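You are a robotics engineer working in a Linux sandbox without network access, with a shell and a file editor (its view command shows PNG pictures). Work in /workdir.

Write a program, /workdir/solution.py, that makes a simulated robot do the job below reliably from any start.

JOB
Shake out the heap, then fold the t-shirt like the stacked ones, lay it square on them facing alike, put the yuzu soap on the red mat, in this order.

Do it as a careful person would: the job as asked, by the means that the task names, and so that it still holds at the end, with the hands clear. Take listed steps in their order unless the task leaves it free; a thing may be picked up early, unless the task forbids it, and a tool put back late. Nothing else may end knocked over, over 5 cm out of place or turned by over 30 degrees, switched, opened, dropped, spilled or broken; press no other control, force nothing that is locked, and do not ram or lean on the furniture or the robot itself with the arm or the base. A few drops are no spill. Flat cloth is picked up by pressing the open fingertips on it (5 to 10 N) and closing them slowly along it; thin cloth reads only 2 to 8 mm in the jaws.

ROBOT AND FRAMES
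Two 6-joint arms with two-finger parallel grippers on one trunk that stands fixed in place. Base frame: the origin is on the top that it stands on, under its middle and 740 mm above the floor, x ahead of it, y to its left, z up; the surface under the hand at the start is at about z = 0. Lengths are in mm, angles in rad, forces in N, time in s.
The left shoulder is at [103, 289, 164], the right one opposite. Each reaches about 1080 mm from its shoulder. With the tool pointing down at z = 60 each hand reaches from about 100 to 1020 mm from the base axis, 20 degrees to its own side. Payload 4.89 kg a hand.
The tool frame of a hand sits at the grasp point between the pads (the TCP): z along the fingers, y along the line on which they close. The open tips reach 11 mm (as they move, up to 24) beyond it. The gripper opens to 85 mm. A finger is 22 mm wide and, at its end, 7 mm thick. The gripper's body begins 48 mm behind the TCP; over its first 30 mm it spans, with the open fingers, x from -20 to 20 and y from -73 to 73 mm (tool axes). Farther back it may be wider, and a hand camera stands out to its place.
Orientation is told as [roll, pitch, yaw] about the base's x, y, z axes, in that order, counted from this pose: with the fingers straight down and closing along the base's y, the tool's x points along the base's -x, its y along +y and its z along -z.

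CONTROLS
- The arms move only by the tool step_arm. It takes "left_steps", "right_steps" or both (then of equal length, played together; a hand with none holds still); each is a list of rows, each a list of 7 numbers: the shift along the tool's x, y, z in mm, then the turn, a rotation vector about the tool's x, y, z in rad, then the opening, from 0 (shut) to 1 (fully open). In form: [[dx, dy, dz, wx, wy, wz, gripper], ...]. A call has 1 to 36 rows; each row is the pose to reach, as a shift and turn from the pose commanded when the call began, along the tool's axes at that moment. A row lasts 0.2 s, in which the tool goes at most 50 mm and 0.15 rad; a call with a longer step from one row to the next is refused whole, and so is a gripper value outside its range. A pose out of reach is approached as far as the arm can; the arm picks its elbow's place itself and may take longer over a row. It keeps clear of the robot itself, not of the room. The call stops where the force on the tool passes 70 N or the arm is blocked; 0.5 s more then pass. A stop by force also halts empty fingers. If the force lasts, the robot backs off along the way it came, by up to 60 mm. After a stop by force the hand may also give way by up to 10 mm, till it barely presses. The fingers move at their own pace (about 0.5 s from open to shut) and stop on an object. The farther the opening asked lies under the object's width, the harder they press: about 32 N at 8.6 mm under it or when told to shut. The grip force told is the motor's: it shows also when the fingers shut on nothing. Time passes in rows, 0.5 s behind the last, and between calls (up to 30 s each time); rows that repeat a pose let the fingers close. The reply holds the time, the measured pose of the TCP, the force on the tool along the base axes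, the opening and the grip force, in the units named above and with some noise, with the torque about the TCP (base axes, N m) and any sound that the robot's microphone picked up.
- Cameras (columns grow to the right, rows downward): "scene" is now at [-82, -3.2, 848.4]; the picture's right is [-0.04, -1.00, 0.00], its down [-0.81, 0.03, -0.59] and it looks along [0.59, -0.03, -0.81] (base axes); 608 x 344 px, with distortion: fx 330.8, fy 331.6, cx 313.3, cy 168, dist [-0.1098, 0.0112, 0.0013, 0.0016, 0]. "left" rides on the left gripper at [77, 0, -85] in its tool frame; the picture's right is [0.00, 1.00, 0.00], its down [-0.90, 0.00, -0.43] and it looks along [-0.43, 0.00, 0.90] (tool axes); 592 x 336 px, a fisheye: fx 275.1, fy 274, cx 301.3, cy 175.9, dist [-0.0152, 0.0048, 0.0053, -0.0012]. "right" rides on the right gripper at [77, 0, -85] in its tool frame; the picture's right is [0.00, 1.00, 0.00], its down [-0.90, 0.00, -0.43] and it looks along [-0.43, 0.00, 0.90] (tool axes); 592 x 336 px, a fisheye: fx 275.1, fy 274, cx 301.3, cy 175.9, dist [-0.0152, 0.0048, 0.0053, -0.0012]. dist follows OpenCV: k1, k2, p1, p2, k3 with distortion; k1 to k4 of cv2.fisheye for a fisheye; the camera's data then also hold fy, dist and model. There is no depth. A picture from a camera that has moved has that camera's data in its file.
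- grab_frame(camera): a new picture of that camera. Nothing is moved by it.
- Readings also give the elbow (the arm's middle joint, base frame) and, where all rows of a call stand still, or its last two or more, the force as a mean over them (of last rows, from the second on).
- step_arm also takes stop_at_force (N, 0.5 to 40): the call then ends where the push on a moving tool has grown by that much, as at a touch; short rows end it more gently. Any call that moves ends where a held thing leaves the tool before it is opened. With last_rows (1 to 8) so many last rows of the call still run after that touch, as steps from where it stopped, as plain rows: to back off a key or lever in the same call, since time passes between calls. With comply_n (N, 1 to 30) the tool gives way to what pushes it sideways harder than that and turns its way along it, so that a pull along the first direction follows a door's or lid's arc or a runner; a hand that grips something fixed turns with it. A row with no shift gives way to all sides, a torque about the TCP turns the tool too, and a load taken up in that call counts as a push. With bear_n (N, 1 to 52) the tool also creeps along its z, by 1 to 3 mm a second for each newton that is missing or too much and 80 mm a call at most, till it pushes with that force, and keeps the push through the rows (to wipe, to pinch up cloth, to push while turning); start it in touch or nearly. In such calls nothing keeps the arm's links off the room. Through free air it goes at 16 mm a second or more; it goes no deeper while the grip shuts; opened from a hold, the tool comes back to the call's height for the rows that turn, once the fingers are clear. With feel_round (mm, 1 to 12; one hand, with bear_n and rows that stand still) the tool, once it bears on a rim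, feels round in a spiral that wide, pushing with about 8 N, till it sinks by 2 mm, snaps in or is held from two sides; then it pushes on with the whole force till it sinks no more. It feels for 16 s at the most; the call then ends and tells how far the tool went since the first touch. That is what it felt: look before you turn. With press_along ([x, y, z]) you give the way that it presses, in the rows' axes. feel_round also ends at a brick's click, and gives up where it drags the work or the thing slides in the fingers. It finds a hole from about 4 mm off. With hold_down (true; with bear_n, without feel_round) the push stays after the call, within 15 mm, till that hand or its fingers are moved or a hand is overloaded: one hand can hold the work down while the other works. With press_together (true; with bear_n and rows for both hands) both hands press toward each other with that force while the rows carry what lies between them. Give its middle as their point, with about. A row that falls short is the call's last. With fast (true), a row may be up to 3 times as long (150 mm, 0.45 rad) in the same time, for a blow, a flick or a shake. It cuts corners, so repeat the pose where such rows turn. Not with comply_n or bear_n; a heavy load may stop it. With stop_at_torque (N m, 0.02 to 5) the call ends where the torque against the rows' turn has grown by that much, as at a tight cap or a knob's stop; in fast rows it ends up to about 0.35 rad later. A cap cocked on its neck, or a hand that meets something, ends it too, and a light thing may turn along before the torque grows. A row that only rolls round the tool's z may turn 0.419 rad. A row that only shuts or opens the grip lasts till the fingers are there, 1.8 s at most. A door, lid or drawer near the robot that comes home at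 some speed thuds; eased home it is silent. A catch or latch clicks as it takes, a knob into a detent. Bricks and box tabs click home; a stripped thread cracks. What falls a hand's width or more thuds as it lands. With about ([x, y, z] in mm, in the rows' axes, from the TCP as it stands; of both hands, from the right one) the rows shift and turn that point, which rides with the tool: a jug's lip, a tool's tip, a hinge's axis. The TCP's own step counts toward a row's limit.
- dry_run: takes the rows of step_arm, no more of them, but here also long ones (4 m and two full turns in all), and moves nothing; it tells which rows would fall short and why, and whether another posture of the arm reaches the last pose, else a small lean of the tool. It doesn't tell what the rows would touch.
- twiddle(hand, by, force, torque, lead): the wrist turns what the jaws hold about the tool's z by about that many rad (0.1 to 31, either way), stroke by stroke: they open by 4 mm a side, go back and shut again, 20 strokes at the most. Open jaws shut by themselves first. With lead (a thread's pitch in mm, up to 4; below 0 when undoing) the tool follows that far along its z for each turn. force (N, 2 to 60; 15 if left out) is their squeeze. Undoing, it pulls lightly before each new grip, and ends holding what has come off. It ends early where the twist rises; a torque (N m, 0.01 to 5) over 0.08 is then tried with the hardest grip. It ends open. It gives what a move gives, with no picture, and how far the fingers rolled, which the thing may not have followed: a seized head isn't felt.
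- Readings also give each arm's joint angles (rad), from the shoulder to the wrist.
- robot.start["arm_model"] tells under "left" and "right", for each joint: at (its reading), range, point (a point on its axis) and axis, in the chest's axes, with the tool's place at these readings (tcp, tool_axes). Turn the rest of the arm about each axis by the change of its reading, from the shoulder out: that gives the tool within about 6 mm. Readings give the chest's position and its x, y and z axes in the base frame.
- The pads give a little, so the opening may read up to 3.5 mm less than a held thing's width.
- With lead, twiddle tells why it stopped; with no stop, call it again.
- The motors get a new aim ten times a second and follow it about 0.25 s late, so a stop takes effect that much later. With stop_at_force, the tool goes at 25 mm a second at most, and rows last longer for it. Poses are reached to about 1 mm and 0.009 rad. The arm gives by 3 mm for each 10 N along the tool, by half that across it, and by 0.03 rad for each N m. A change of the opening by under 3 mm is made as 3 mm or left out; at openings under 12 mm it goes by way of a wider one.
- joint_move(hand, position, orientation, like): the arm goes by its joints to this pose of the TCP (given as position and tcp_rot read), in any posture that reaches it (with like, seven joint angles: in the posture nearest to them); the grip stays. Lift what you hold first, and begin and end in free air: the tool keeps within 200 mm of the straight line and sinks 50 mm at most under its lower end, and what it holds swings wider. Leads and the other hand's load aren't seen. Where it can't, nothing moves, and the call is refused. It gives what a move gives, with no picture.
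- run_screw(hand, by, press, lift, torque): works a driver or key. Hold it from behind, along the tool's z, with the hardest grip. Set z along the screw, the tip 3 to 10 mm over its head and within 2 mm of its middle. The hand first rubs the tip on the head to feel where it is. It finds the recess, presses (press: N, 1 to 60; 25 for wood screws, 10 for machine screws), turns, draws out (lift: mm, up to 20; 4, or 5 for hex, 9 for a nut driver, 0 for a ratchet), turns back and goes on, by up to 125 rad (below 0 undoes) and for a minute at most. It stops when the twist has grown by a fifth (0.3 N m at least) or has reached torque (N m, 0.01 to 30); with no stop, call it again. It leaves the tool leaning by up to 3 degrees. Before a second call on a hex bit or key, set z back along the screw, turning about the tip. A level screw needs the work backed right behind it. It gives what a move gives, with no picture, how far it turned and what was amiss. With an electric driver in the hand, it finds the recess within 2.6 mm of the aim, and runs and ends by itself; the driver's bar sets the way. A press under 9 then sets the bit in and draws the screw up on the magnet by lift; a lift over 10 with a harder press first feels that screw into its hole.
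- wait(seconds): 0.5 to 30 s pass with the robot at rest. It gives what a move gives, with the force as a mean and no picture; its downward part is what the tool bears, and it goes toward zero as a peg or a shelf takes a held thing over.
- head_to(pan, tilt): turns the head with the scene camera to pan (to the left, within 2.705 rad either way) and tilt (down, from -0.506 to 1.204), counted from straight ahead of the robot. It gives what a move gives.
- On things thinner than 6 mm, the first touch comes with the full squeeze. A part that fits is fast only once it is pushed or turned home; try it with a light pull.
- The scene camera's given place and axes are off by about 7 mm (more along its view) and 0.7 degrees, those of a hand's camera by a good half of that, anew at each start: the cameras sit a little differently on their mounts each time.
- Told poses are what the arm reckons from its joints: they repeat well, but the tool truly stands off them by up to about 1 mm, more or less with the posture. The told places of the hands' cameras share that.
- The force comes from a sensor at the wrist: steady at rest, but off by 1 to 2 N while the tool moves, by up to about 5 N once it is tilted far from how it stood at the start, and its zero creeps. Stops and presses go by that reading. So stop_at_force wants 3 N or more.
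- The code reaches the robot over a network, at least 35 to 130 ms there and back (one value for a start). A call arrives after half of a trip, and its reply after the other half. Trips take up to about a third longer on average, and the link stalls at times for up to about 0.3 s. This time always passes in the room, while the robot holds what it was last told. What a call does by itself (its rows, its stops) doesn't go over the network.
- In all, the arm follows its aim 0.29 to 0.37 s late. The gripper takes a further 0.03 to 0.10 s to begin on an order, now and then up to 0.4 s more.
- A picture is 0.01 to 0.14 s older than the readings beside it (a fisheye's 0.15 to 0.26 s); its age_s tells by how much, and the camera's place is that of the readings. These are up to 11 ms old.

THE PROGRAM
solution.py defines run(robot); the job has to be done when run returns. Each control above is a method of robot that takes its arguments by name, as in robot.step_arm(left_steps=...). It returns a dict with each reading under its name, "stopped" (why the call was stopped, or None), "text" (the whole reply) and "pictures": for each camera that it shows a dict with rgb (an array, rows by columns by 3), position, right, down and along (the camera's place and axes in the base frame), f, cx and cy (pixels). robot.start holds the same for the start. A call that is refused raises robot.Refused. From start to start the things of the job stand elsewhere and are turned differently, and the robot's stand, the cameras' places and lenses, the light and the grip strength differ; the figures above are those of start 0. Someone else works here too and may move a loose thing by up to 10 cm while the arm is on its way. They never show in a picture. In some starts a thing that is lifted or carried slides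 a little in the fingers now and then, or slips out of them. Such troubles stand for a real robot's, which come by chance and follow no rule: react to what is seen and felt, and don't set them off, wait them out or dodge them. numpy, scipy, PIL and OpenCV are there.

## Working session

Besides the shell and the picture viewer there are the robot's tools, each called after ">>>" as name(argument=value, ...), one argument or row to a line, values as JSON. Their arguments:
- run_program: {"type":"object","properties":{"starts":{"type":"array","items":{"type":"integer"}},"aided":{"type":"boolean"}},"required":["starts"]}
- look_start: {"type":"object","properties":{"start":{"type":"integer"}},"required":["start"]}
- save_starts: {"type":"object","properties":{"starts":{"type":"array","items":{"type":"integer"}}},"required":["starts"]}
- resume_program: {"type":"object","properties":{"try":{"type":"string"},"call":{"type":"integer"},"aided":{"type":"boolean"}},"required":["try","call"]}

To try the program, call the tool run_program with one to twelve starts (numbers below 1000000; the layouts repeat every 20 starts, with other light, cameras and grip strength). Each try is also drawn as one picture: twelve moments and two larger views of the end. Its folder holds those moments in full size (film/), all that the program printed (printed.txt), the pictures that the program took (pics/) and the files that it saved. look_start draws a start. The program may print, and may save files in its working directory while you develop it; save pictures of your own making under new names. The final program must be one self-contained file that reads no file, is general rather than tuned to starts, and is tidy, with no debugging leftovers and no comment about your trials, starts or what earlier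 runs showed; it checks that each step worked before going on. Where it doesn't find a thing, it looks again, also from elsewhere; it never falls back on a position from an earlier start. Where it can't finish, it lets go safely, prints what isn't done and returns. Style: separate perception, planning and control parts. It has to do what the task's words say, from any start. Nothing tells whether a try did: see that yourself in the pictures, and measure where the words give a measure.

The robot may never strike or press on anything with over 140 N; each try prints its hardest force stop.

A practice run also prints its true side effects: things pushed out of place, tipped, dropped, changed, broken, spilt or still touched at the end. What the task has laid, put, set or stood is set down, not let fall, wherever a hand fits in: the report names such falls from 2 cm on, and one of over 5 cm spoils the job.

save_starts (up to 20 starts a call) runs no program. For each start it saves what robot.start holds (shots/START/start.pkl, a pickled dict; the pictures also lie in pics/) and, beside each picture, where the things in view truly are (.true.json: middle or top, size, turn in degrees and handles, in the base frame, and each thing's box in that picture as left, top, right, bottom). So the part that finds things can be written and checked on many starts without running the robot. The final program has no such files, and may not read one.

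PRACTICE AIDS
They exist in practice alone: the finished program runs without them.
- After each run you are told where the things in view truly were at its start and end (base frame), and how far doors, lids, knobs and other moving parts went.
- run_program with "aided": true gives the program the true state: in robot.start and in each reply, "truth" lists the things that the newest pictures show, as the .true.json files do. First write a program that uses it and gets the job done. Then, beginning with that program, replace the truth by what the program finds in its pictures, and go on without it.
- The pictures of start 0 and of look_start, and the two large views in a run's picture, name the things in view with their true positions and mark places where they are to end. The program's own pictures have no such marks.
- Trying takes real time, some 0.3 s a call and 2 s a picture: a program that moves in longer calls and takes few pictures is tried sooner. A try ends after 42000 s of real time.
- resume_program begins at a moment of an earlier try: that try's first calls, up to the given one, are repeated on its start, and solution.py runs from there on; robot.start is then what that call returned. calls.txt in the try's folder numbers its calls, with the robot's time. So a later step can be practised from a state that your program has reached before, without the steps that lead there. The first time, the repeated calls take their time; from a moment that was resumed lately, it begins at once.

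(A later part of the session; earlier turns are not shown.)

View /tmp/pile26.png

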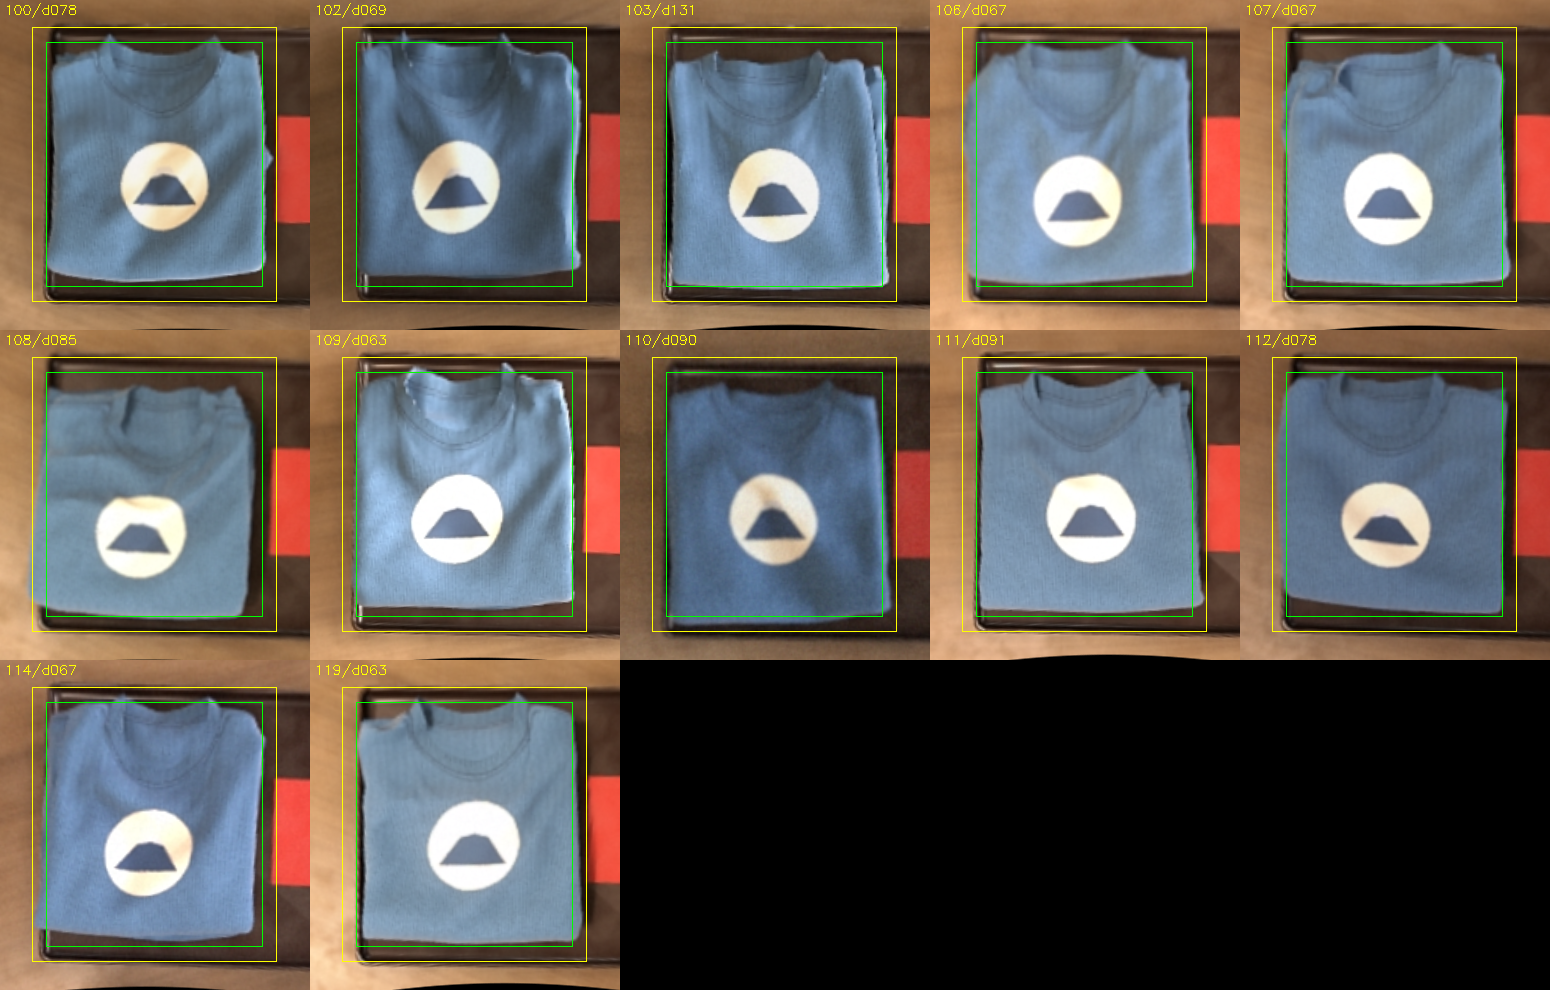

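```bash
cd /workdir; sed -n 1,420p solution.py
```

```text
"""Shakes out a heaped t-shirt, folds it like the stacked ones, lays it on them and puts the soap on the mat.

The parts are geometry, perception (pictures to measures), planning (measures to hand paths),
control (hand paths to robot calls) and the job, which strings them together and checks each step.
Lengths are in mm, angles in rad, and places in the base frame.
"""
from collections import namedtuple
from contextlib import suppress

import cv2
import numpy as np
from scipy import ndimage
from scipy.spatial.transform import Rotation

LEFT, RIGHT = HANDS = ("left", "right")
OTHER = {LEFT: RIGHT, RIGHT: LEFT}
SIDE = {LEFT: 1.0, RIGHT: -1.0}


class Failed(Exception):
    """A step did not work; the message says what was seen or felt."""


# ---------------------------------------------------------------- geometry

def vec(*values):
    return np.array(values, float)


def norm(v):
    return np.linalg.norm(v, axis=-1)


def unit(v):
    return np.asarray(v, float) / max(norm(v), 1e-9)


def heading(angle):
    return vec(np.cos(angle), np.sin(angle))


def angle_of(v):
    return float(np.arctan2(v[1], v[0]))


def left_of(v):
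    return vec(-v[1], v[0])


def wrap(angle, period=2 * np.pi):
    return (angle + period / 2) % period - period / 2


def at(xy, z):
    return vec(xy[0], xy[1], z)


AHEAD, LEFTWARD = vec(1, 0), vec(0, 1)
FULL_OPENING, FINGER_WIDTH, FINGER_THICKNESS, PAD_LENGTH = 85.0, 22.0, 7.0, 37.0


def tip_reach(opening):
    """How far the fingertips reach beyond the TCP at this opening."""
    return np.sqrt(57.15 ** 2 - (opening / 2 - 5) ** 2) - 33.0


class Box(namedtuple("Box", "centre axis length width")):
    """A rectangle on the table; its length runs along the unit vector axis."""

    @classmethod
    def around(cls, points):
        """The smallest rectangle around the points, with the longer side as its length."""
        a, b, c, _ = cv2.boxPoints(cv2.minAreaRect(points.astype(np.float32))).astype(float)
        short, long = sorted((b - a, c - b), key=norm)
        return cls((a + c) / 2, unit(long), norm(long), norm(short))

    def point(self, along=0.0, across=0.0):
        return self.centre + along * self.axis + across * left_of(self.axis)

    def local(self, points):
        """Points as (along, across) from the centre."""
        return (points - self.centre) @ np.stack([self.axis, left_of(self.axis)], -1)

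    def corners(self, margin=0.0):
        return np.array([self.point(i * (self.length / 2 + margin), j * (self.width / 2 + margin))
                         for i, j in ((1, 1), (-1, 1), (-1, -1), (1, -1))])

    def overhang(self, other):
        """How far another box stands out over this one's edges."""
        return (abs(self.local(other.corners())) - vec(self.length, self.width) / 2).max()


class Grid:
    """Square cells on the table; the array axes are the base's x and y."""

    def __init__(self, low, high, cell):
        self.low, self.cell = np.asarray(low, float), cell
        axes = [np.arange(a, b, cell) for a, b in zip(self.low, high)]
        self.points = np.stack(np.meshgrid(*axes, indexing="ij"), -1)
        self.shape = self.points.shape[:2]

    def lifted(self, z):
        return np.dstack([self.points, np.full(self.shape, float(z))])

    def sample(self, image, points):
        index = (np.asarray(points, float) - self.low) / self.cell
        values = ndimage.map_coordinates(image.astype(np.float32), index.reshape(-1, 2).T, order=1, mode="nearest")
        return values.reshape(index.shape[:-1])

    def fill(self, polygon):
        mask = np.zeros(self.shape, np.uint8)
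        index = (np.asarray(polygon) - self.low)[:, ::-1] / self.cell
        cv2.fillPoly(mask, [np.round(index * 8).astype(np.int32)], 1, shift=3)
        return mask > 0

    def hull(self, mask):
        return self.fill(cv2.convexHull(self.points[mask].astype(np.float32))[:, 0])

    def outline(self, mask):
        """The outer edge of a region, as points in their order."""
        found, _ = cv2.findContours(mask.astype(np.uint8), cv2.RETR_EXTERNAL, cv2.CHAIN_APPROX_NONE)
        return max(found, key=len)[:, 0, ::-1] * self.cell + self.low

    def area(self, mask):
        return float(mask.sum()) * self.cell ** 2

    def regions(self, mask, least):
        """The connected parts of a mask that cover at least so many square mm, largest first."""
        labels, count = ndimage.label(mask)
        areas = np.bincount(labels.ravel(), minlength=count + 1)[1:] * self.cell ** 2
        return [labels == i + 1 for i in np.argsort(-areas) if areas[i] >= least]


def camera_axes(picture):
    return np.array([picture["right"], picture["down"], picture["along"]], float)


def project(picture, points):
    """Pixels at which base-frame points show in a picture; far outside it where they can't."""
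    x, y, z = np.moveaxis((np.asarray(points, float) - picture["position"]) @ camera_axes(picture).T, -1, 0)
    k = picture["dist"]
    if picture["model"] == "fisheye":
        radius = np.hypot(x, y) + 1e-9
        slant = np.arctan2(radius, z)
        scale = slant * np.polyval([k[3], k[2], k[1], k[0], 1.0], slant ** 2) / radius
        u, v, inside = x * scale, y * scale, slant < 1.0
    else:
        x, y = x / np.maximum(z, 1e-3), y / np.maximum(z, 1e-3)
        r2 = x * x + y * y
        scale = np.polyval([k[4], k[1], k[0], 1.0], r2)
        u = x * scale + 2 * k[2] * x * y + k[3] * (r2 + 2 * x * x)
        v = y * scale + 2 * k[3] * x * y + k[2] * (r2 + 2 * y * y)
        inside = r2 < 2.6
    pixels = np.stack([picture["cx"] + picture["f"] * u, picture["cy"] + picture["fy"] * v], -1)
    return np.where(inside[..., None], pixels, -1000.0)


# -------------------------------------------------------------- perception

TABLE = Grid((-20, -800), (880, 700), 2.5)
CLOTH_Z, SOAP_Z, MAT_Z, TRAY_Z, STACK_Z = 4.0, 18.0, 6.0, 15.0, 33.0    # heights at which their outlines lie

SHIRT_LENGTH, SHIRT_WIDTH = 475.0, 345.0
HALF_SHIRT = np.array([(-235, 175), (48, 175), (50, 222), (140, 268), (207, 150), (235, 60)], float)
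FLAT_SHIRT = np.vstack([HALF_SHIRT, [(222, 0)], HALF_SHIRT[::-1] * (1, -1)])    # its outline, hem to collar and back
HEM_CORNERS, SLEEVE_TIPS = (0, -1), (3, -4)

Shirt = namedtuple("Shirt", "points outline prints")
Lay = namedtuple("Lay", "match hem sleeves")
Corner = namedtuple("Corner", "place clearance from_crease")
Corner.__doc__ = """A corner of a doubled shirt; its clearance is how far it lies outside the other layer."""


def camera_error(picture, position, axes, opening):
    """How far a hand's camera sits from its told place, along its own axes. It shows in where the pads' edges appear."""
    inner, base = opening / 2 + 1, tip_reach(opening) - PAD_LENGTH
    edges = ([(inner, base + z, 1, 0) for z in range(3, 34, 5)] + [(inner + 6, base + z, -1, 0) for z in range(3, 22, 5)]
             + [(inner + y, base, 0, 1.5) for y in (1.5, 2.5, 3.5, 4.5)])
    probes = position + np.array([(FINGER_WIDTH / 2, side * (y + onto * dy), z + onto * dz)
                                  for onto in (1, -1) for y, z, dy, dz in edges for side in (1, -1)]) @ axes.T
    errors = (np.array(list(np.ndindex(27, 27, 35))) - (13, 13, 17)) * (0.7, 0.7, 0.9)
    pixels = project(picture, probes - (errors @ camera_axes(picture))[:, None]).astype(np.float32)
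    light = np.log(picture["rgb"].sum(-1, dtype=np.float32) + 20)
    on_pad, beside = np.hsplit(cv2.remap(light, pixels[..., 0], pixels[..., 1], cv2.INTER_LINEAR), 2)
    scores = np.clip(on_pad - beside, -0.4, 0.4).mean(1)
    return errors[scores > scores.max() - 0.01].mean(0) if scores.max() > 0.3 else np.zeros(3)


def hidden_by(links, eye, points):
    """Which of the points are hidden from the eye by round links, each given as (start, end, radius)."""
    rays = points[::2, ::2] - eye
    rays /= norm(rays)[..., None]
    hidden = np.zeros(rays.shape[:2], bool)
    for start, end, radius in links:
        for centre in np.linspace(start, end, 2 + int(1.4 * norm(end - start) / radius)) - eye:
            hidden |= rays @ centre > np.sqrt(max(centre @ centre - radius ** 2, 0))
    return np.kron(hidden, np.ones((2, 2), bool))[:points.shape[0], :points.shape[1]]


def colour_maps(rgb):
    """Blueness, greenness and lightness as logarithms, counted from the wood in the same picture."""
    red, green, blue = np.moveaxis(cv2.GaussianBlur(rgb.astype(np.float32), (0, 0), 0.6) + 6.0, -1, 0)
    maps = np.log(np.dstack([blue / red, green / red, red + green + blue]))
    wood = (maps[..., 0] < -0.25) & (maps[..., 1] > -0.55) & (maps[..., 2] > np.percentile(maps[..., 2], 90) - 0.9)
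    return maps - (np.median(maps[wood], 0) if wood.mean() > 0.02 else np.float32([-0.65, -0.31, 5.85]))


class View:
    """A picture resampled at one base-frame point for each cell of a grid."""

    def __init__(self, picture, grid, points, links=()):
        self.grid = grid
        pixels = project(picture, points).astype(np.float32)
        rows, columns = picture["rgb"].shape[:2]
        self.seen = ((pixels > 1) & (pixels < (columns - 2, rows - 2))).all(-1)
        self.seen &= ~hidden_by(links, np.asarray(picture["position"]), points)
        maps = cv2.remap(colour_maps(picture["rgb"]), pixels[..., 0], pixels[..., 1], cv2.INTER_LINEAR)
        self.blue, self.green, self.light = np.moveaxis(maps, -1, 0)

    def parts(self, mask, least):
        """The regions of a mask without specks and holes, largest first."""
        clean = ndimage.binary_opening(mask & self.seen, iterations=2)
        return [ndimage.binary_fill_holes(region) for region in self.grid.regions(clean, least)]

    def contrast(self, channel, span=110.0):
        """A colour map less its surroundings."""
        step = int(span / 11 / self.grid.cell)
        around = ndimage.median_filter(np.where(self.seen, channel, 0)[::step, ::step], 11)
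        return channel - cv2.resize(around, channel.shape[::-1])

    def cloths(self, where=True, in_shade=False):
        """The blue regions. Shaded cloth looks like the dark tray, so it counts only when that is asked for."""
        glare = (self.light > 0.4) & (self.blue < 0.85)
        blue = self.blue > (0.45 if in_shade else np.where(self.light < -0.6, 0.75, 0.55))
        return self.parts(blue & ~glare & where, 2000)

    def prints(self, cloth):
        """The light patches on a cloth."""
        inside = ndimage.binary_erosion(self.grid.hull(cloth), iterations=2)
        paler, lighter = np.median(self.blue[cloth]) - self.blue, self.light - np.median(self.light[cloth])
        return self.parts(inside & (paler > 0.1) & (lighter > 0.24) & (paler + lighter > 0.5) & (self.blue > 0.15), 1500)


def find_table(view):
    """The cells of the table's top."""
    wood = (abs(view.blue) < 0.35) & (abs(view.green) < 0.2) & (view.light > -0.55)
    parts = view.parts(ndimage.binary_opening(wood, iterations=4), 200000)
    return view.grid.hull(parts[0]) if parts else None


def find_mat(view, where=True):
    red = (view.green < -0.5) & (view.light > -0.55)
    whole = [part for part in view.parts(red & where, 4000) if view.seen[ndimage.binary_dilation(part, iterations=2)].all()]
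    boxes = [Box.around(view.grid.points[view.grid.hull(part)]) for part in whole]
    return next((box for box in boxes if box.length < 170 and box.width > 75), None)


def find_soap(view, where=True):
    """The soap is a small box with a pale label in a yellow frame; in glaring light the frame pales too."""
    def above(channel):
        return np.minimum(channel, view.contrast(channel))

    yellow, light = above(view.green - view.blue), view.contrast(view.light)
    frame = (yellow > 0.2 + 0.3 * np.maximum(-light, 0)) & (view.green > -0.35) & (light > -0.8)
    label = (view.contrast(view.green) > 0.09) & (view.green > 0) & (light > 0.18) & (yellow > -0.6)
    body = ndimage.binary_fill_holes(ndimage.binary_closing((frame | label) & where, iterations=2))
    for part in view.parts(body, 1000):
        box = Box.around(view.grid.points[part])
        rim = ndimage.binary_dilation(part, iterations=2) & (yellow > 0.08) & (light > -0.05)
        if 45 < box.length < 105 and 22 < box.width < 80 and view.grid.area(rim) > 100:
            return box
    return None


def find_stack(view, near):
    """The folded shirt nearest to a place, with its axis toward the collar, and the middle of its print."""
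    for cloth in sorted(view.cloths(), key=lambda part: norm(view.grid.points[part].mean(0) - near)):
        box, prints = Box.around(view.grid.points[cloth]), view.prints(cloth)
        if prints and view.grid.area(cloth) > 0.8 * box.length * box.width > 25000:
            emblem = view.grid.points[view.grid.hull(prints[0])].mean(0)
            along, across = box.local(emblem)
            if abs(across) > abs(along):
                box = Box(box.centre, left_of(box.axis), box.width, box.length)
            return box._replace(axis=-np.sign(box.local(emblem)[0]) * box.axis), emblem
    return None


def find_tray(view, stack, mat, table):
    """The dark tray around the stack and the mat, squared to the stack."""
    dark = table & (view.light < -0.5) & (view.green > -0.3) & (view.blue > 0.08)
    under = view.grid.fill(stack.corners(15)) | view.grid.fill(mat.corners(20))
    part = next(part for part in view.parts(dark | under, 1) if (part & under).any())
    low, high = np.percentile(stack.local(view.grid.points[part]), (0.2, 99.8), axis=0)
    return Box(stack.point(*(low + high) / 2), stack.axis, *(high - low))


def extent(points, origin, outward, offsets=(-8.0, 0.0, 8.0)):
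    """How far a cloth reaches from origin along outward, on lines set off to the left; -inf where it isn't met."""
    along, across = (points - origin) @ outward, (points - origin) @ left_of(outward)
    return np.array([along.max(where=abs(across - offset) < 2, initial=-np.inf) for offset in offsets])


def tip_of(points, direction):
    """The end of a cloth in a direction, and the way that this end points."""
    depth = points @ direction
    end = points[depth > depth.max() - 4]
    end = end[len(end) // 2]
    return end, unit(end - points[norm(points - end) < 50].mean(0))


def most_jutting(places, points, radius):
    """Of some places on a cloth's outline, that which has the least cloth around it."""
    return places[(norm(places[:, None] - points[None, ::5]) < radius).sum(1).argmin()]


def fit_lay(shirt, forward):
    """A shirt that hung between the hands and was laid forward lies doubled along its front edge.

    The outline of a flat shirt is doubled in all ways to find the one that covers the same cells.
    """
    offsets, centre = np.linspace(-110, 110, 12), shirt.points.mean(0)
    slope, reach = np.polyfit(offsets, np.maximum(extent(shirt.points, centre, forward, offsets), 0), 1)
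    crease = Box(centre + reach * forward, heading(angle_of(forward) - np.arctan(slope)), 0, 0)
    grid = Grid((-520, -400), (1, 400), 5.0)
    seen = grid.fill(crease.local(shirt.outline))

    def layers(slant, along, across):
        flat = FLAT_SHIRT @ np.stack([heading(slant), left_of(heading(slant))]) + (along, across)
        return flat, flat * (-1, 1)

    def cover(pose):
        return np.logical_or(*map(grid.fill, layers(*pose)))

    def match(pose):
        cells = cover(pose)
        return np.count_nonzero(cells & seen) / max(np.count_nonzero(cells | seen), 1)

    def improve(pose):
        for step in (1, 1, 0.5, 0.5, 0.25):
            pose = max((pose + step * (np.array(way) - 1) * (0.06, 10, 10) for way in np.ndindex(3, 3, 3)), key=match)
        return pose

    middle = crease.local(centre)[1]
    poses = [vec(slant, along, middle - grid.points[cover((slant, along, 0))][:, 1].mean())
             for slant in np.linspace(-np.pi / 2, np.pi / 2, 25) for along in np.arange(-220, 230, 20)
             if along < 130 or abs(slant) < 0.6]
    best = max(map(improve, sorted(poses, key=match)[-6:]), key=match)
    flat, mirrored = layers(*best)
    corners = [Corner(crease.point(-abs(along), across),
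                      -cv2.pointPolygonTest(flat.astype(np.float32), (along, across), True), abs(along))
               for along, across in mirrored]
    return Lay(match(best), [corners[i] for i in HEM_CORNERS], [corners[i] for i in SLEEVE_TIPS])


def measure_body(points, axis, stations=np.linspace(40, 200, 9)):
    """The box on the straight sides of a cloth, measured at stations from its rear end, and their unevenness."""
    centre = points.mean(0)
    for _ in range(3):
        rear = centre - axis * np.median(extent(points, centre, -axis, np.linspace(-80, 80, 9)))
        left = extent(points, rear, left_of(axis), -stations)
        right = extent(points, rear, -left_of(axis), stations)
        if not np.isfinite([*rear, *left, *right]).all():
            return None, None
        slope, offset = np.polyfit(stations, (left - right) / 2, 1)
        rear, axis = rear + offset * left_of(axis), heading(angle_of(axis) + np.arctan(slope))
        length = np.percentile((points - rear) @ axis, 99.8)
        centre = rear + axis * length / 2
    return Box(centre, axis, length, np.median(left + right)), np.ptp(left + right)


def find_flat_body(shirt, tolerance):
    """The body's box if the shirt lies flat on its front, collar toward the robot, with both sleeves out."""
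    body, unevenness = measure_body(shirt.points, -AHEAD)
    if not body or shirt.prints or max(SHIRT_LENGTH - body.length, abs(SHIRT_WIDTH - body.width), unevenness) > tolerance:
        return None
    along, across = body.local(shirt.points).T
    return body if min(across[along > 0].max(), -across[along > 0].min()) > body.width / 2 + 42 - tolerance else None


def find_neck(points, body):
    """The middle of the notch between the two corners of the collar."""
    offsets = np.arange(-110.0, 111.0, 2.5)
    top = ndimage.gaussian_filter1d(np.maximum(extent(points, body.centre, body.axis, offsets), 0), 2)
    middles = offsets[abs(offsets) <= 40]
    notch = sum(weight * np.interp(middles + shift, offsets, top)
                for shift, weight in ((-58, 1), (-20, -1), (20, -1), (58, 1), (-90, -0.5), (90, -0.5)))
    return body.point(body.length / 2, middles[notch.argmax()])


# ---------------------------------------------------------------- planning

Goal = namedtuple("Goal", "tip yaw lean opening", defaults=(None,) * 4)
Goal.__doc__ = """A hand's pose. tip lies between the fingertips, as high as the lower one. At yaw 0 the jaws close
along y. lean is the way and the angle by which the tips are swung out. What is None stays as it is."""
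Leg = namedtuple("Leg", "goals pace rows", defaults=(45.0, 1))
Leg.__doc__ = """A straight way to a goal for each hand named, at pace mm a row and in at least so many rows."""
Pinch = namedtuple("Pinch", "anchor outward sideways inset")
Pinch.__doc__ = """One finger presses on the anchor, inset from the cloth's edge; the other sweeps in from outward.
At a corner, sideways points to its second edge."""

CLOSING_PACE, CREEP, SLOW, STEADY, BRISK, QUICK = 6.5, 12.0, 25.0, 45.0, 70.0, 110.0
UPRIGHT = vec(0, 0)
INSET, STRIP_INSET, PACKET_INSET = 27.0, 38.0, 55.0    # the more layers, the deeper a pinch has to be to catch all
SWEEP = 18.0    # the outer finger starts this far outside the edge
HOVER_Z, PILE_Z = 90.0, 46.0
SCOOPING_LEAN, HANGING_LEAN, LAYING_LEAN = 0.3, 0.3, 0.45
PRESS, PRESS_GIVE = 7.0, 2.0    # the force with which a finger pins cloth, and how far the arm gives under it

OUT_OF_VIEW = {LEFT: Goal(vec(400, 340, 400), 0.0, UPRIGHT, 30.0), RIGHT: Goal(vec(400, -130, 400), 0.0, UPRIGHT, 30.0)}
ASIDE = {LEFT: Goal(vec(380, 610, 280), 0.0, UPRIGHT), RIGHT: Goal(vec(380, -330, 280), 0.0, UPRIGHT)}
HANGING_PLACE = vec(430, 110)
SOAP_REST = Box(vec(160, -170), heading(1.1), 120.0, 100.0)


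def rest(rows=2):
    return Leg({}, rows=rows)


def closing_yaw(way, wish):
    """Of the two yaws at which the jaws close along a way, that nearer to a wish."""
```

```bash
cd /workdir; sed -n 420,820p solution.py
```

```text
    """Of the two yaws at which the jaws close along a way, that nearer to a wish."""
    return wish + wrap(angle_of(way) - np.pi / 2 - wish, np.pi)


def tip_pinch(points, direction):
    end, outward = tip_of(points, direction)
    return Pinch(end - 31 * outward, outward, None, 31.0)


def pinch_near(shirt, place):
    """A pinch at the sharpest end of the outline around a place."""
    distances = norm(shirt.outline - place)
    tip = most_jutting(shirt.outline[distances < distances.min() + 35], shirt.points, 50)
    near = shirt.points[norm(shirt.points - tip) < 55]
    return tip_pinch(near, unit(tip - near.mean(0)))


def middle_pinch(points):
    return Pinch(points[norm(points - points.mean(0)).argmin()], LEFTWARD, None, INSET)


def lie_free(corners, clearance):
    """Whether both hands can take two corners at once without catching the shirt's other layer."""
    return (abs(corners[0].place[1] - corners[1].place[1]) > 220
            and all(corner.clearance > clearance or corner.from_crease < 60 for corner in corners))


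def side_margin(inset):
    return min(0.6 * inset, FINGER_WIDTH)


def corner_pinch(points, outward, sideways, inset=INSET, aim=None):
    """A pinch across the edge toward outward, at its corner toward sideways."""
    corner = points[np.argmax(points @ (outward + sideways if aim is None else aim))]
    guess = Pinch(corner - inset * outward - side_margin(inset) * sideways, outward, sideways, inset)
    return refit(guess, points) or guess


def end_pinches(points, outward, inset=INSET, left_way=LEFTWARD):
    """A pinch for each hand at the corners of the cloth's end toward outward."""
    return share_out([corner_pinch(points, outward, way * left_of(outward), inset) for way in (1, -1)], left_way)


def side_pinches(points, axis, outward):
    """The pinches on one side of a flat shirt: at the corner of the hem and at the sleeve."""
    return corner_pinch(points, outward, -axis), corner_pinch(points, outward, axis, aim=outward + 0.55 * axis)


def drawn_out(anchor, neck, axis, outward):
    """Where a pinch at a sleeve would lie if the sleeve had no pleat and a little slack."""
    back, out = min((neck - anchor) @ axis, 105), (anchor - neck) @ outward
    return neck - back * axis + np.clip(72 + 1.5 * back, out - 8, out + 25) * outward


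def refit(pinch, points):
    """The pinch where these points of the cloth put it; None if they show no such edge near it."""
    near = points[norm(points - pinch.anchor) < 75]
    if len(near) < 100:
        return None
    if pinch.sideways is None:
        fitted = tip_pinch(near, pinch.outward)
        return fitted if (fitted.anchor - pinch.anchor) @ pinch.outward < 36 else None
    anchor = pinch.anchor
    for way, gap in 2 * ((pinch.sideways, side_margin(pinch.inset)), (pinch.outward, pinch.inset)):
        reach = np.median(extent(near, anchor - 30 * way, way)) - 30
        anchor = anchor + way * (reach - gap if np.isfinite(reach) else 0)
    return pinch._replace(anchor=anchor) if norm(anchor - pinch.anchor) < 40 else None


def share_out(pinches, left_way=LEFTWARD):
    """Two pinches by hand: the left one takes that which lies farther along left_way."""
    return dict(zip(HANDS, sorted(pinches, key=lambda pinch: -pinch.anchor @ left_way)))


def over_pinches(pinches, z, open_by=1.0):
    """Each hand with one finger over its anchor and its camera turned from the other hand."""
    openings = {hand: open_by * (pinch.inset + SWEEP) for hand, pinch in pinches.items()}
    return {hand: Goal(at(pinch.anchor + pinch.outward * (openings[hand] / 2 + 1), z),
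                       closing_yaw(pinch.outward, -SIDE[hand] * np.pi / 4), UPRIGHT, openings[hand])
            for hand, pinch in pinches.items()}


def closing_legs(pinches, depths, most_leans):
    """The jaws close while the finger on the anchor stays in its place, on cloth of that depth.

    The hand leans to keep the other finger down on the table, where it gathers the lowest layer too.
    """
    def scooping(hand, goal):
        slope = (1.6 * depths[hand] - 1.9) / max(goal.opening, depths[hand] + FINGER_THICKNESS + 2)
        lean = max(min(slope, most_leans[hand]), 0.0)
        z = max(depths[hand] - (goal.opening + FINGER_THICKNESS) * np.sin(lean), 0.0) - PRESS_GIVE
        return goal._replace(tip=at(goal.tip, z), lean=-lean * pinches[hand].outward)

    steps = round((max(pinch.inset for pinch in pinches.values()) + SWEEP) / CLOSING_PACE)
    return [Leg({hand: scooping(hand, goal) for hand, goal in over_pinches(pinches, 0, open_by).items()})
            for open_by in (1, *np.linspace(1, 0, steps + 1))]


def shifted(goals, by, opening=None):
    return {hand: Goal(goal.tip + by, opening=opening) for hand, goal in goals.items()}


def raised(goals, least_z, opening=None):
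    return {hand: Goal(at(goal.tip, max(goal.tip[2], least_z)), opening=opening) for hand, goal in goals.items()}


def shaking_legs(goals):
    return [Leg(shifted(goals, vec(swing, 0, -0.7 * abs(swing))), QUICK) for swing in (50, -50, 50, 0)]


def trailing_legs(hand, holds, z):
    """One hand lifts the shirt, shakes it and, from height z, draws it out on the table; the other lets go."""
    other, side = OTHER[hand], SIDE[hand]
    top = {hand: Goal(vec(430, 100 - 240 * side, 690), 0.0, vec(0, -1.1 * side))}
    end = vec(430, 420, 120) if hand == LEFT else vec(430, -160, 170)
    return [Leg({hand: Goal(at(holds, 120)), other: Goal(opening=40.0)}, BRISK, 2),
            Leg({hand: Goal(at((holds + top[hand].tip[:2]) / 2, 400), 0.0, vec(0, -0.6 * side)), other: ASIDE[other]}, BRISK),
            Leg(top, BRISK), *shaking_legs(top), Leg({hand: Goal(at(top[hand].tip, z))}, BRISK),
            Leg({hand: Goal(end, lean=vec(0, -0.5 * side)), other: OUT_OF_VIEW[other]}, 60.0), rest(1)]


class Span(namedtuple("Span", "width twists skew", defaults=(0.0,))):
    """Both hands on one edge: how far apart they are, each one's yaw against the edge, and the edge's own turn."""

    @classmethod
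    def of(cls, goals, inward=None):
        """With the way in which the cloth lies from the hands, the skew is that which it needs once it is turned over."""
        facing = angle_of(left_of(goals[RIGHT].tip - goals[LEFT].tip))
        return cls(norm((goals[LEFT].tip - goals[RIGHT].tip)[:2]), {hand: goals[hand].yaw - facing for hand in HANDS},
                   0.0 if inward is None else wrap(angle_of(inward) - facing))

    def goals(self, middle, z, forward=AHEAD, lean=0.0):
        """The hands side by side, their tips swung back by lean."""
        facing = angle_of(forward) + self.skew
        return {hand: Goal(at(middle + SIDE[hand] * self.width / 2 * left_of(heading(facing)), z),
                           facing + self.twists[hand], -lean * forward) for hand in HANDS}


def roomy_place(room, wish, forward, needs):
    """The place near a wish from which each point (along, across, margin) has its margin of free table around it."""
    along, across, margins = np.transpose(needs)
    places = Grid(wish - 100, wish + 101, 5.0).points.reshape(-1, 2)
    points = places[:, None] + along[:, None] * forward + across[:, None] * left_of(forward)
    lack = np.maximum(margins - TABLE.sample(room, points), 0).sum(1)
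    return places[np.argmin(norm(places - wish) + 5 * lack)]


def laying_legs(span, length, end, forward, floor=0.0, drag=30.0):
    """A cloth that hangs by length is laid forward, and dragged a little so that it ends taut."""
    return [Leg(span.goals(end - (length + drag) * forward, floor + length + 12, forward, HANGING_LEAN), 55.0), rest(3),
            Leg(span.goals(end - 0.6 * drag * forward, floor + 22, forward, LAYING_LEAN), 40.0),
            Leg(span._replace(width=span.width - 4).goals(end, floor + 11, forward, LAYING_LEAN), CREEP)]


def turning_legs(span, length):
    """A hanging cloth is turned by a quarter and laid toward the right, so that the held edge can be taken anew."""
    start, end = vec(440, 220), vec(440, 0)
    return [Leg(span.goals((HANGING_PLACE + start) / 2, length + 15, heading(np.pi / 4)), BRISK),
            Leg(span.goals(start, length - 40, LEFTWARD), BRISK), Leg(span.goals(start, 240, LEFTWARD, -0.2), BRISK),
            Leg(span.goals(end + 20 * LEFTWARD, 22, LEFTWARD, -LAYING_LEAN)),
            Leg(span._replace(width=span.width - 4).goals(end, 11, LEFTWARD, -LAYING_LEAN), CREEP)]


def leaving_legs(goals, forward, inset):
    """The jaws open and draw off forward, so that the edge slides from them and falls flat."""
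    def drawn_off(by, rise, lean):
        return {hand: Goal(goal.tip + at(by * forward, rise), lean=-lean * forward) for hand, goal in goals.items()}

    return [Leg(shifted(goals, at(10 * forward, 0), 30.0), rows=2),
            Leg(drawn_off(inset + SWEEP, 14, HANGING_LEAN), 18.0), Leg(drawn_off(inset + 8, 110, 0), BRISK)]


def folding_legs(goals, places, line, inward, z):
    """Each hand swings inward and comes down, at height z, on the mirror image of its place in a fold line."""
    radii = {hand: (line - place) @ inward for hand, place in places.items()}
    steps = 8 if max(radii.values()) < 160 else 12

    def swung(hand, share):
        start, end = goals[hand].tip, at(places[hand] + 2 * radii[hand] * inward, z)
        rise = vec(0, 0, 0.78 * radii[hand] * np.sin(np.pi * share))
        return Goal(start + (end - start) * (1 - np.cos(np.pi * share)) / 2 + rise, lean=-inward * LAYING_LEAN * share)

    return [Leg({hand: swung(hand, share) for hand in HANDS}) for share in np.arange(1, steps + 1) / steps]


def peeling_legs(goals, inward, length, shares):
    """The held end of a cloth is drawn up over the rest, by shares of its length, without dragging the other end."""
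    return [Leg(shifted(goals, length * at(inward * share, share ** 0.8)), 35.0) for share in shares]


def stacking_legs(goals, inward, length, end, forward):
    """A folded shirt is lifted clear, carried over and laid on the stack with its other face up."""
    span = Span.of(goals, inward)
    return [*peeling_legs(goals, inward, length, (0.7, 1.0)), Leg(shifted(goals, at(inward * length, length + 75))),
            Leg(span.goals(end - length * forward, length + 80, forward, HANGING_LEAN)),
            *laying_legs(span, length, end, forward, PILE_Z, 15.0)]


def way_round_heap(points):
    """Places on the near side of the heap."""
    near, left = max(points[:, 0].min() - 50, 190), max(points[:, 1].max() + 50, 300)
    return [vec(420, left), vec(near + 60, left - 40), vec(near, left - 140), vec(near, 0)]


def way_round_stack(stack, mat, foot):
    """Places on the near side of the stack, between it and the arm's foot."""
    before = np.clip(stack.local(foot[:2])[0] + 175, -stack.length / 2 - 70, -stack.length / 2 - 45)
    return [stack.point(before, stack.width / 2 + 20), stack.point(before, stack.local(mat.centre)[1])]


def over_place(place, foot, z, across=None, opening=None):
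    """A hand that faces away from its arm's foot, so that it can lean when near it, with its jaws across a box if given."""
    away = angle_of(place - foot[:2])
    return Goal(at(place, z), closing_yaw(left_of(across.axis), away) if across else away, UPRIGHT, opening)


def carrying_legs(hand, foot, start, way, target):
    """A level carry along that part of a way which still lies ahead; it ends squared to the target."""
    ahead = [over_place(place, foot, start[2]) for place in way if norm(place - target.centre) < norm(start[:2] - target.centre)]
    return [Leg({hand: goal}) for goal in (Goal(start), *ahead, over_place(target.centre, foot, start[2], target))]


# ----------------------------------------------------------------- control

TCP_TO_WRIST, LINK_RADIUS, FINGER_RADIUS = 242.0, 68.0, 15.0
NEAREST, FARTHEST, ARM_LENGTH, ARM_OFFSET, WRIST_OFFSET = 262.0, 905.0, 785.0, 127.0, 100.0
YAW_RANGE, FIRM_GRIP = 2.95, 15.0
ROW_SHIFT, ROW_TURN, FAST_FACTOR, MOST_ROWS = 49.0, 0.145, 3.0, 36


def tool_axes(yaw=0.0, lean=UPRIGHT):
    upright = Rotation.from_euler("z", yaw).as_matrix() @ np.diag([-1.0, 1.0, -1.0])
    return Rotation.from_rotvec([lean[1], -lean[0], 0.0]).as_matrix() @ upright


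def tcp_pose(goal):
    axes = tool_axes(goal.yaw, goal.lean)
    drop = abs(axes[2, 0]) * FINGER_WIDTH / 2 + abs(axes[2, 1]) * (goal.opening / 2 + FINGER_THICKNESS)
    return goal.tip + vec(0, 0, drop) - tip_reach(goal.opening) * axes[:, 2], axes


def within_reach(goal, foot, side):
    """The goal with the least change of lean and yaw that lets the arm on this foot get there."""
    def wrists(leans):
        angles = norm(leans)[:, None]
        along = np.hstack([leans * np.sinc(angles / np.pi), -np.cos(angles)])
        return goal.tip - (TCP_TO_WRIST + tip_reach(goal.opening)) * along - foot

    def excess(leans):
        wrist = wrists(leans)
        farthest = np.hypot(WRIST_OFFSET + np.sqrt(np.maximum(ARM_LENGTH ** 2 - wrist[:, 2] ** 2, 0)), ARM_OFFSET)
        radius = norm(wrist[:, :2])
        return radius - np.clip(radius, NEAREST, np.minimum(farthest, FARTHEST))

    helpful = unit(goal.tip[:2] - foot[:2]) * np.sign(excess(goal.lean[None])[0])
    leans = goal.lean * np.linspace(1, 0 if goal.lean @ helpful < 0 else 1, 40)[:, None]
    pitch = heading(goal.yaw)    # leaning this way keeps both fingertips level
    way = unit(0.8 * pitch * (pitch @ helpful) + 0.2 * helpful)
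    leans = np.vstack([leans, leans[-1] + way * np.linspace(0, 0.9, 90)[:, None]])
    lean = leans[np.argmin(abs(excess(leans)))]
    wrist = wrists(lean[None])[0, :2]
    swing = angle_of(wrist) + side * np.arcsin(min(ARM_OFFSET / norm(wrist), 1))
    return goal._replace(lean=lean, yaw=np.clip(goal.yaw, swing - YAW_RANGE, swing + YAW_RANGE))


class Arms:
    """Moves both hands along legs and keeps the newest readings."""

    def __init__(self, robot):
        self.robot = robot
        self.reading = robot.start
        self.feet = {hand: self._joints(hand)[0] for hand in HANDS}
        self.sent = {hand: self.pose(hand) for hand in HANDS}
        self.aim = {}
        for hand, (position, axes) in self.sent.items():
            opening = min(self.opening(hand), FULL_OPENING)
            self.aim[hand] = Goal(position + tip_reach(opening) * axes[:, 2], angle_of(-axes[:2, 0]), UPRIGHT, opening)

    def time(self):
        return self.reading["time_s"]

    def opening(self, hand):
        return float(self.reading[hand + "_gripper_width"])

    def load(self, hand):
        return -self.reading[hand + "_ft_force"][2]

    def holds(self, hand):
        """Whether the jaws are told to shut and have something between them."""
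        return self.aim[hand].opening < 1 and self.opening(hand) > 0.6

    def pose(self, hand):
        """The TCP's measured position and the tool's axes."""
        turn = Rotation.from_euler("xyz", self.reading[hand + "_tcp_rot"]).as_matrix()
        return vec(*self.reading[hand + "_position"]), turn @ tool_axes()

    def tip_height(self, hand):
        return self.aim[hand].tip[2] + (self.pose(hand)[0] - tcp_pose(self.reachable(hand, self.aim[hand]))[0])[2]

    def reachable(self, hand, goal):
        return within_reach(goal, self.feet[hand], SIDE[hand])

    def arm_links(self, hand):
        """An arm from its foot to the TCP, as round links."""
        foot, shoulder, _, elbow, wrist, knuckle, _ = self._joints(hand)
        inward, (position, axes) = shoulder - foot, self.pose(hand)
        chain = [at(foot, 0), foot, foot + 1.15 * inward, shoulder, elbow + inward, elbow, wrist, knuckle,
                 position - TCP_TO_WRIST * axes[:, 2], position]
        return [(start, end, LINK_RADIUS) for start, end in zip(chain, chain[1:])]

    def finger_links(self, hand):
        (position, axes), half, reach = self.pose(hand), self.opening(hand) / 2, tip_reach(self.opening(hand))
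        return [(position + axes @ vec(0, side * (half + 5), reach - 6), position + axes @ vec(0, side * (half + 16), reach - 50),
                 FINGER_RADIUS) for side in (1, -1)]

    def picture(self, camera):
        return self.robot.grab_frame(camera=camera)["pictures"][camera]

    def turn_head(self, pan, tilt):
        if norm(vec(pan, tilt) - self.reading["head pan, tilt"]) > 0.03:
            self.reading = self.robot.head_to(pan=pan, tilt=tilt)

    def move(self, *legs, **options):
        """Follows the legs. Tells whether a touch that was asked for ended them; any other stop is a failure."""
        fast = max(leg.pace for leg in legs) > STEADY
        path = self._path(legs, FAST_FACTOR if fast else 1.0)
        if fast:
            options["fast"] = True
        for indices in np.array_split(np.arange(len(path)), -(-len(path) // MOST_ROWS)):
            rows = path[indices[0]:indices[-1] + 1]
            self.reading = self.robot.step_arm(**self._steps(rows), **options)
            stopped = self.reading["stopped"]
            missed = max([self._update_aim(hand, rows, "bear_n" in options) for hand in rows[0]])
            if stopped and "stop_at_force" in options and "as was asked" in stopped:
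                return True
            if stopped or missed > 25:
                raise Failed(stopped or "a hand did not get where it was sent")
        return False

    def tighten(self, hands):
        """Jaws that have stopped on bunched cloth hold it softly; eased and shut again, they press in full."""
        for _ in range(3):
            steps = {hand + "_steps": [[0.0] * 6 + [opening / FULL_OPENING] for opening in (self.opening(hand) + 3.5, 0.0)]
                     for hand in hands if self.reading[hand + "_grip_force"] < FIRM_GRIP}
            if steps:
                self.reading = self.robot.step_arm(**steps)

    def _joints(self, hand):
        """A point on each joint's axis, from the foot to the wrist."""
        model = self.robot.start["arm_model"][hand]
        turn, shift = np.eye(3), vec(*self.reading["chest position"])
        points = []
        for point, axis, zero, now in zip(model["point"], model["axis"], model["at"], self.reading[hand + "_joint angles"]):
            points.append(turn @ point + shift)
            step = Rotation.from_rotvec(turn @ axis * (now - zero)).as_matrix()
            turn, shift = step @ turn, step @ (shift - points[-1]) + points[-1]
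        return points

    def _row(self, hand, start, end, share):
        goal = Goal(*(a + share * (b - a) for a, b in zip(start, end)))
        return goal, tcp_pose(self.reachable(hand, goal))

    def _path(self, legs, factor):
        """For each row, the goal and the TCP's pose of each hand that the legs name."""
        hands = [hand for hand in HANDS if any(hand in leg.goals for leg in legs)] or HANDS
        path = [{hand: (self.aim[hand], self.sent[hand]) for hand in hands}]
        for leg in legs:
            start = {hand: path[-1][hand][0] for hand in hands}
            end = {hand: Goal(*(old if new is None else new for old, new in zip(goal, leg.goals.get(hand, Goal()))))
                   for hand, goal in start.items()}
            need = max(max(norm(end[h].tip - start[h].tip),
                           330 * np.hypot(end[h].yaw - start[h].yaw, norm(end[h].lean - start[h].lean))) for h in hands)
            count = max(leg.rows, int(np.ceil(need / leg.pace)))
            for share in np.arange(1, count + 1) / count:
                path += self._bridge(path[-1], {h: self._row(h, start[h], end[h], share) for h in hands}, factor)
        return path[1:]

    @staticmethod
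    def _bridge(before, after, factor):
        """The row after, led in by as many rows as the limits on a row's step ask for."""
        steps = {hand: (position - before[hand][1][0], Rotation.from_matrix(before[hand][1][1].T @ axes).as_rotvec())
                 for hand, (_, (position, axes)) in after.items()}
        need = max(max(norm(shift) / ROW_SHIFT, norm(turn) / ROW_TURN) for shift, turn in steps.values())
        count = int(need / factor) + 1
        return [{hand: (after[hand][0], (before[hand][1][0] + share * shift,
                                         before[hand][1][1] @ Rotation.from_rotvec(share * turn).as_matrix()))
                 for hand, (shift, turn) in steps.items()} for share in np.arange(1, count + 1) / count]

    def _steps(self, rows):
        steps = {}
        for hand in rows[0]:
            origin, frame = self.sent[hand]
            steps[hand + "_steps"] = [
                [*(frame.T @ (position - origin)).tolist(), *Rotation.from_matrix(frame.T @ axes).as_rotvec().tolist(),
                 float(np.clip(goal.opening / FULL_OPENING, 0, 1))] for goal, (position, axes) in (row[hand] for row in rows)]
        return steps

    def _update_aim(self, hand, rows, crept):
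        """Notes where the hand now stands commanded, and tells by how much it missed its last row."""
        measured = self.pose(hand)
        goal, pose = rows[-1][hand]
```

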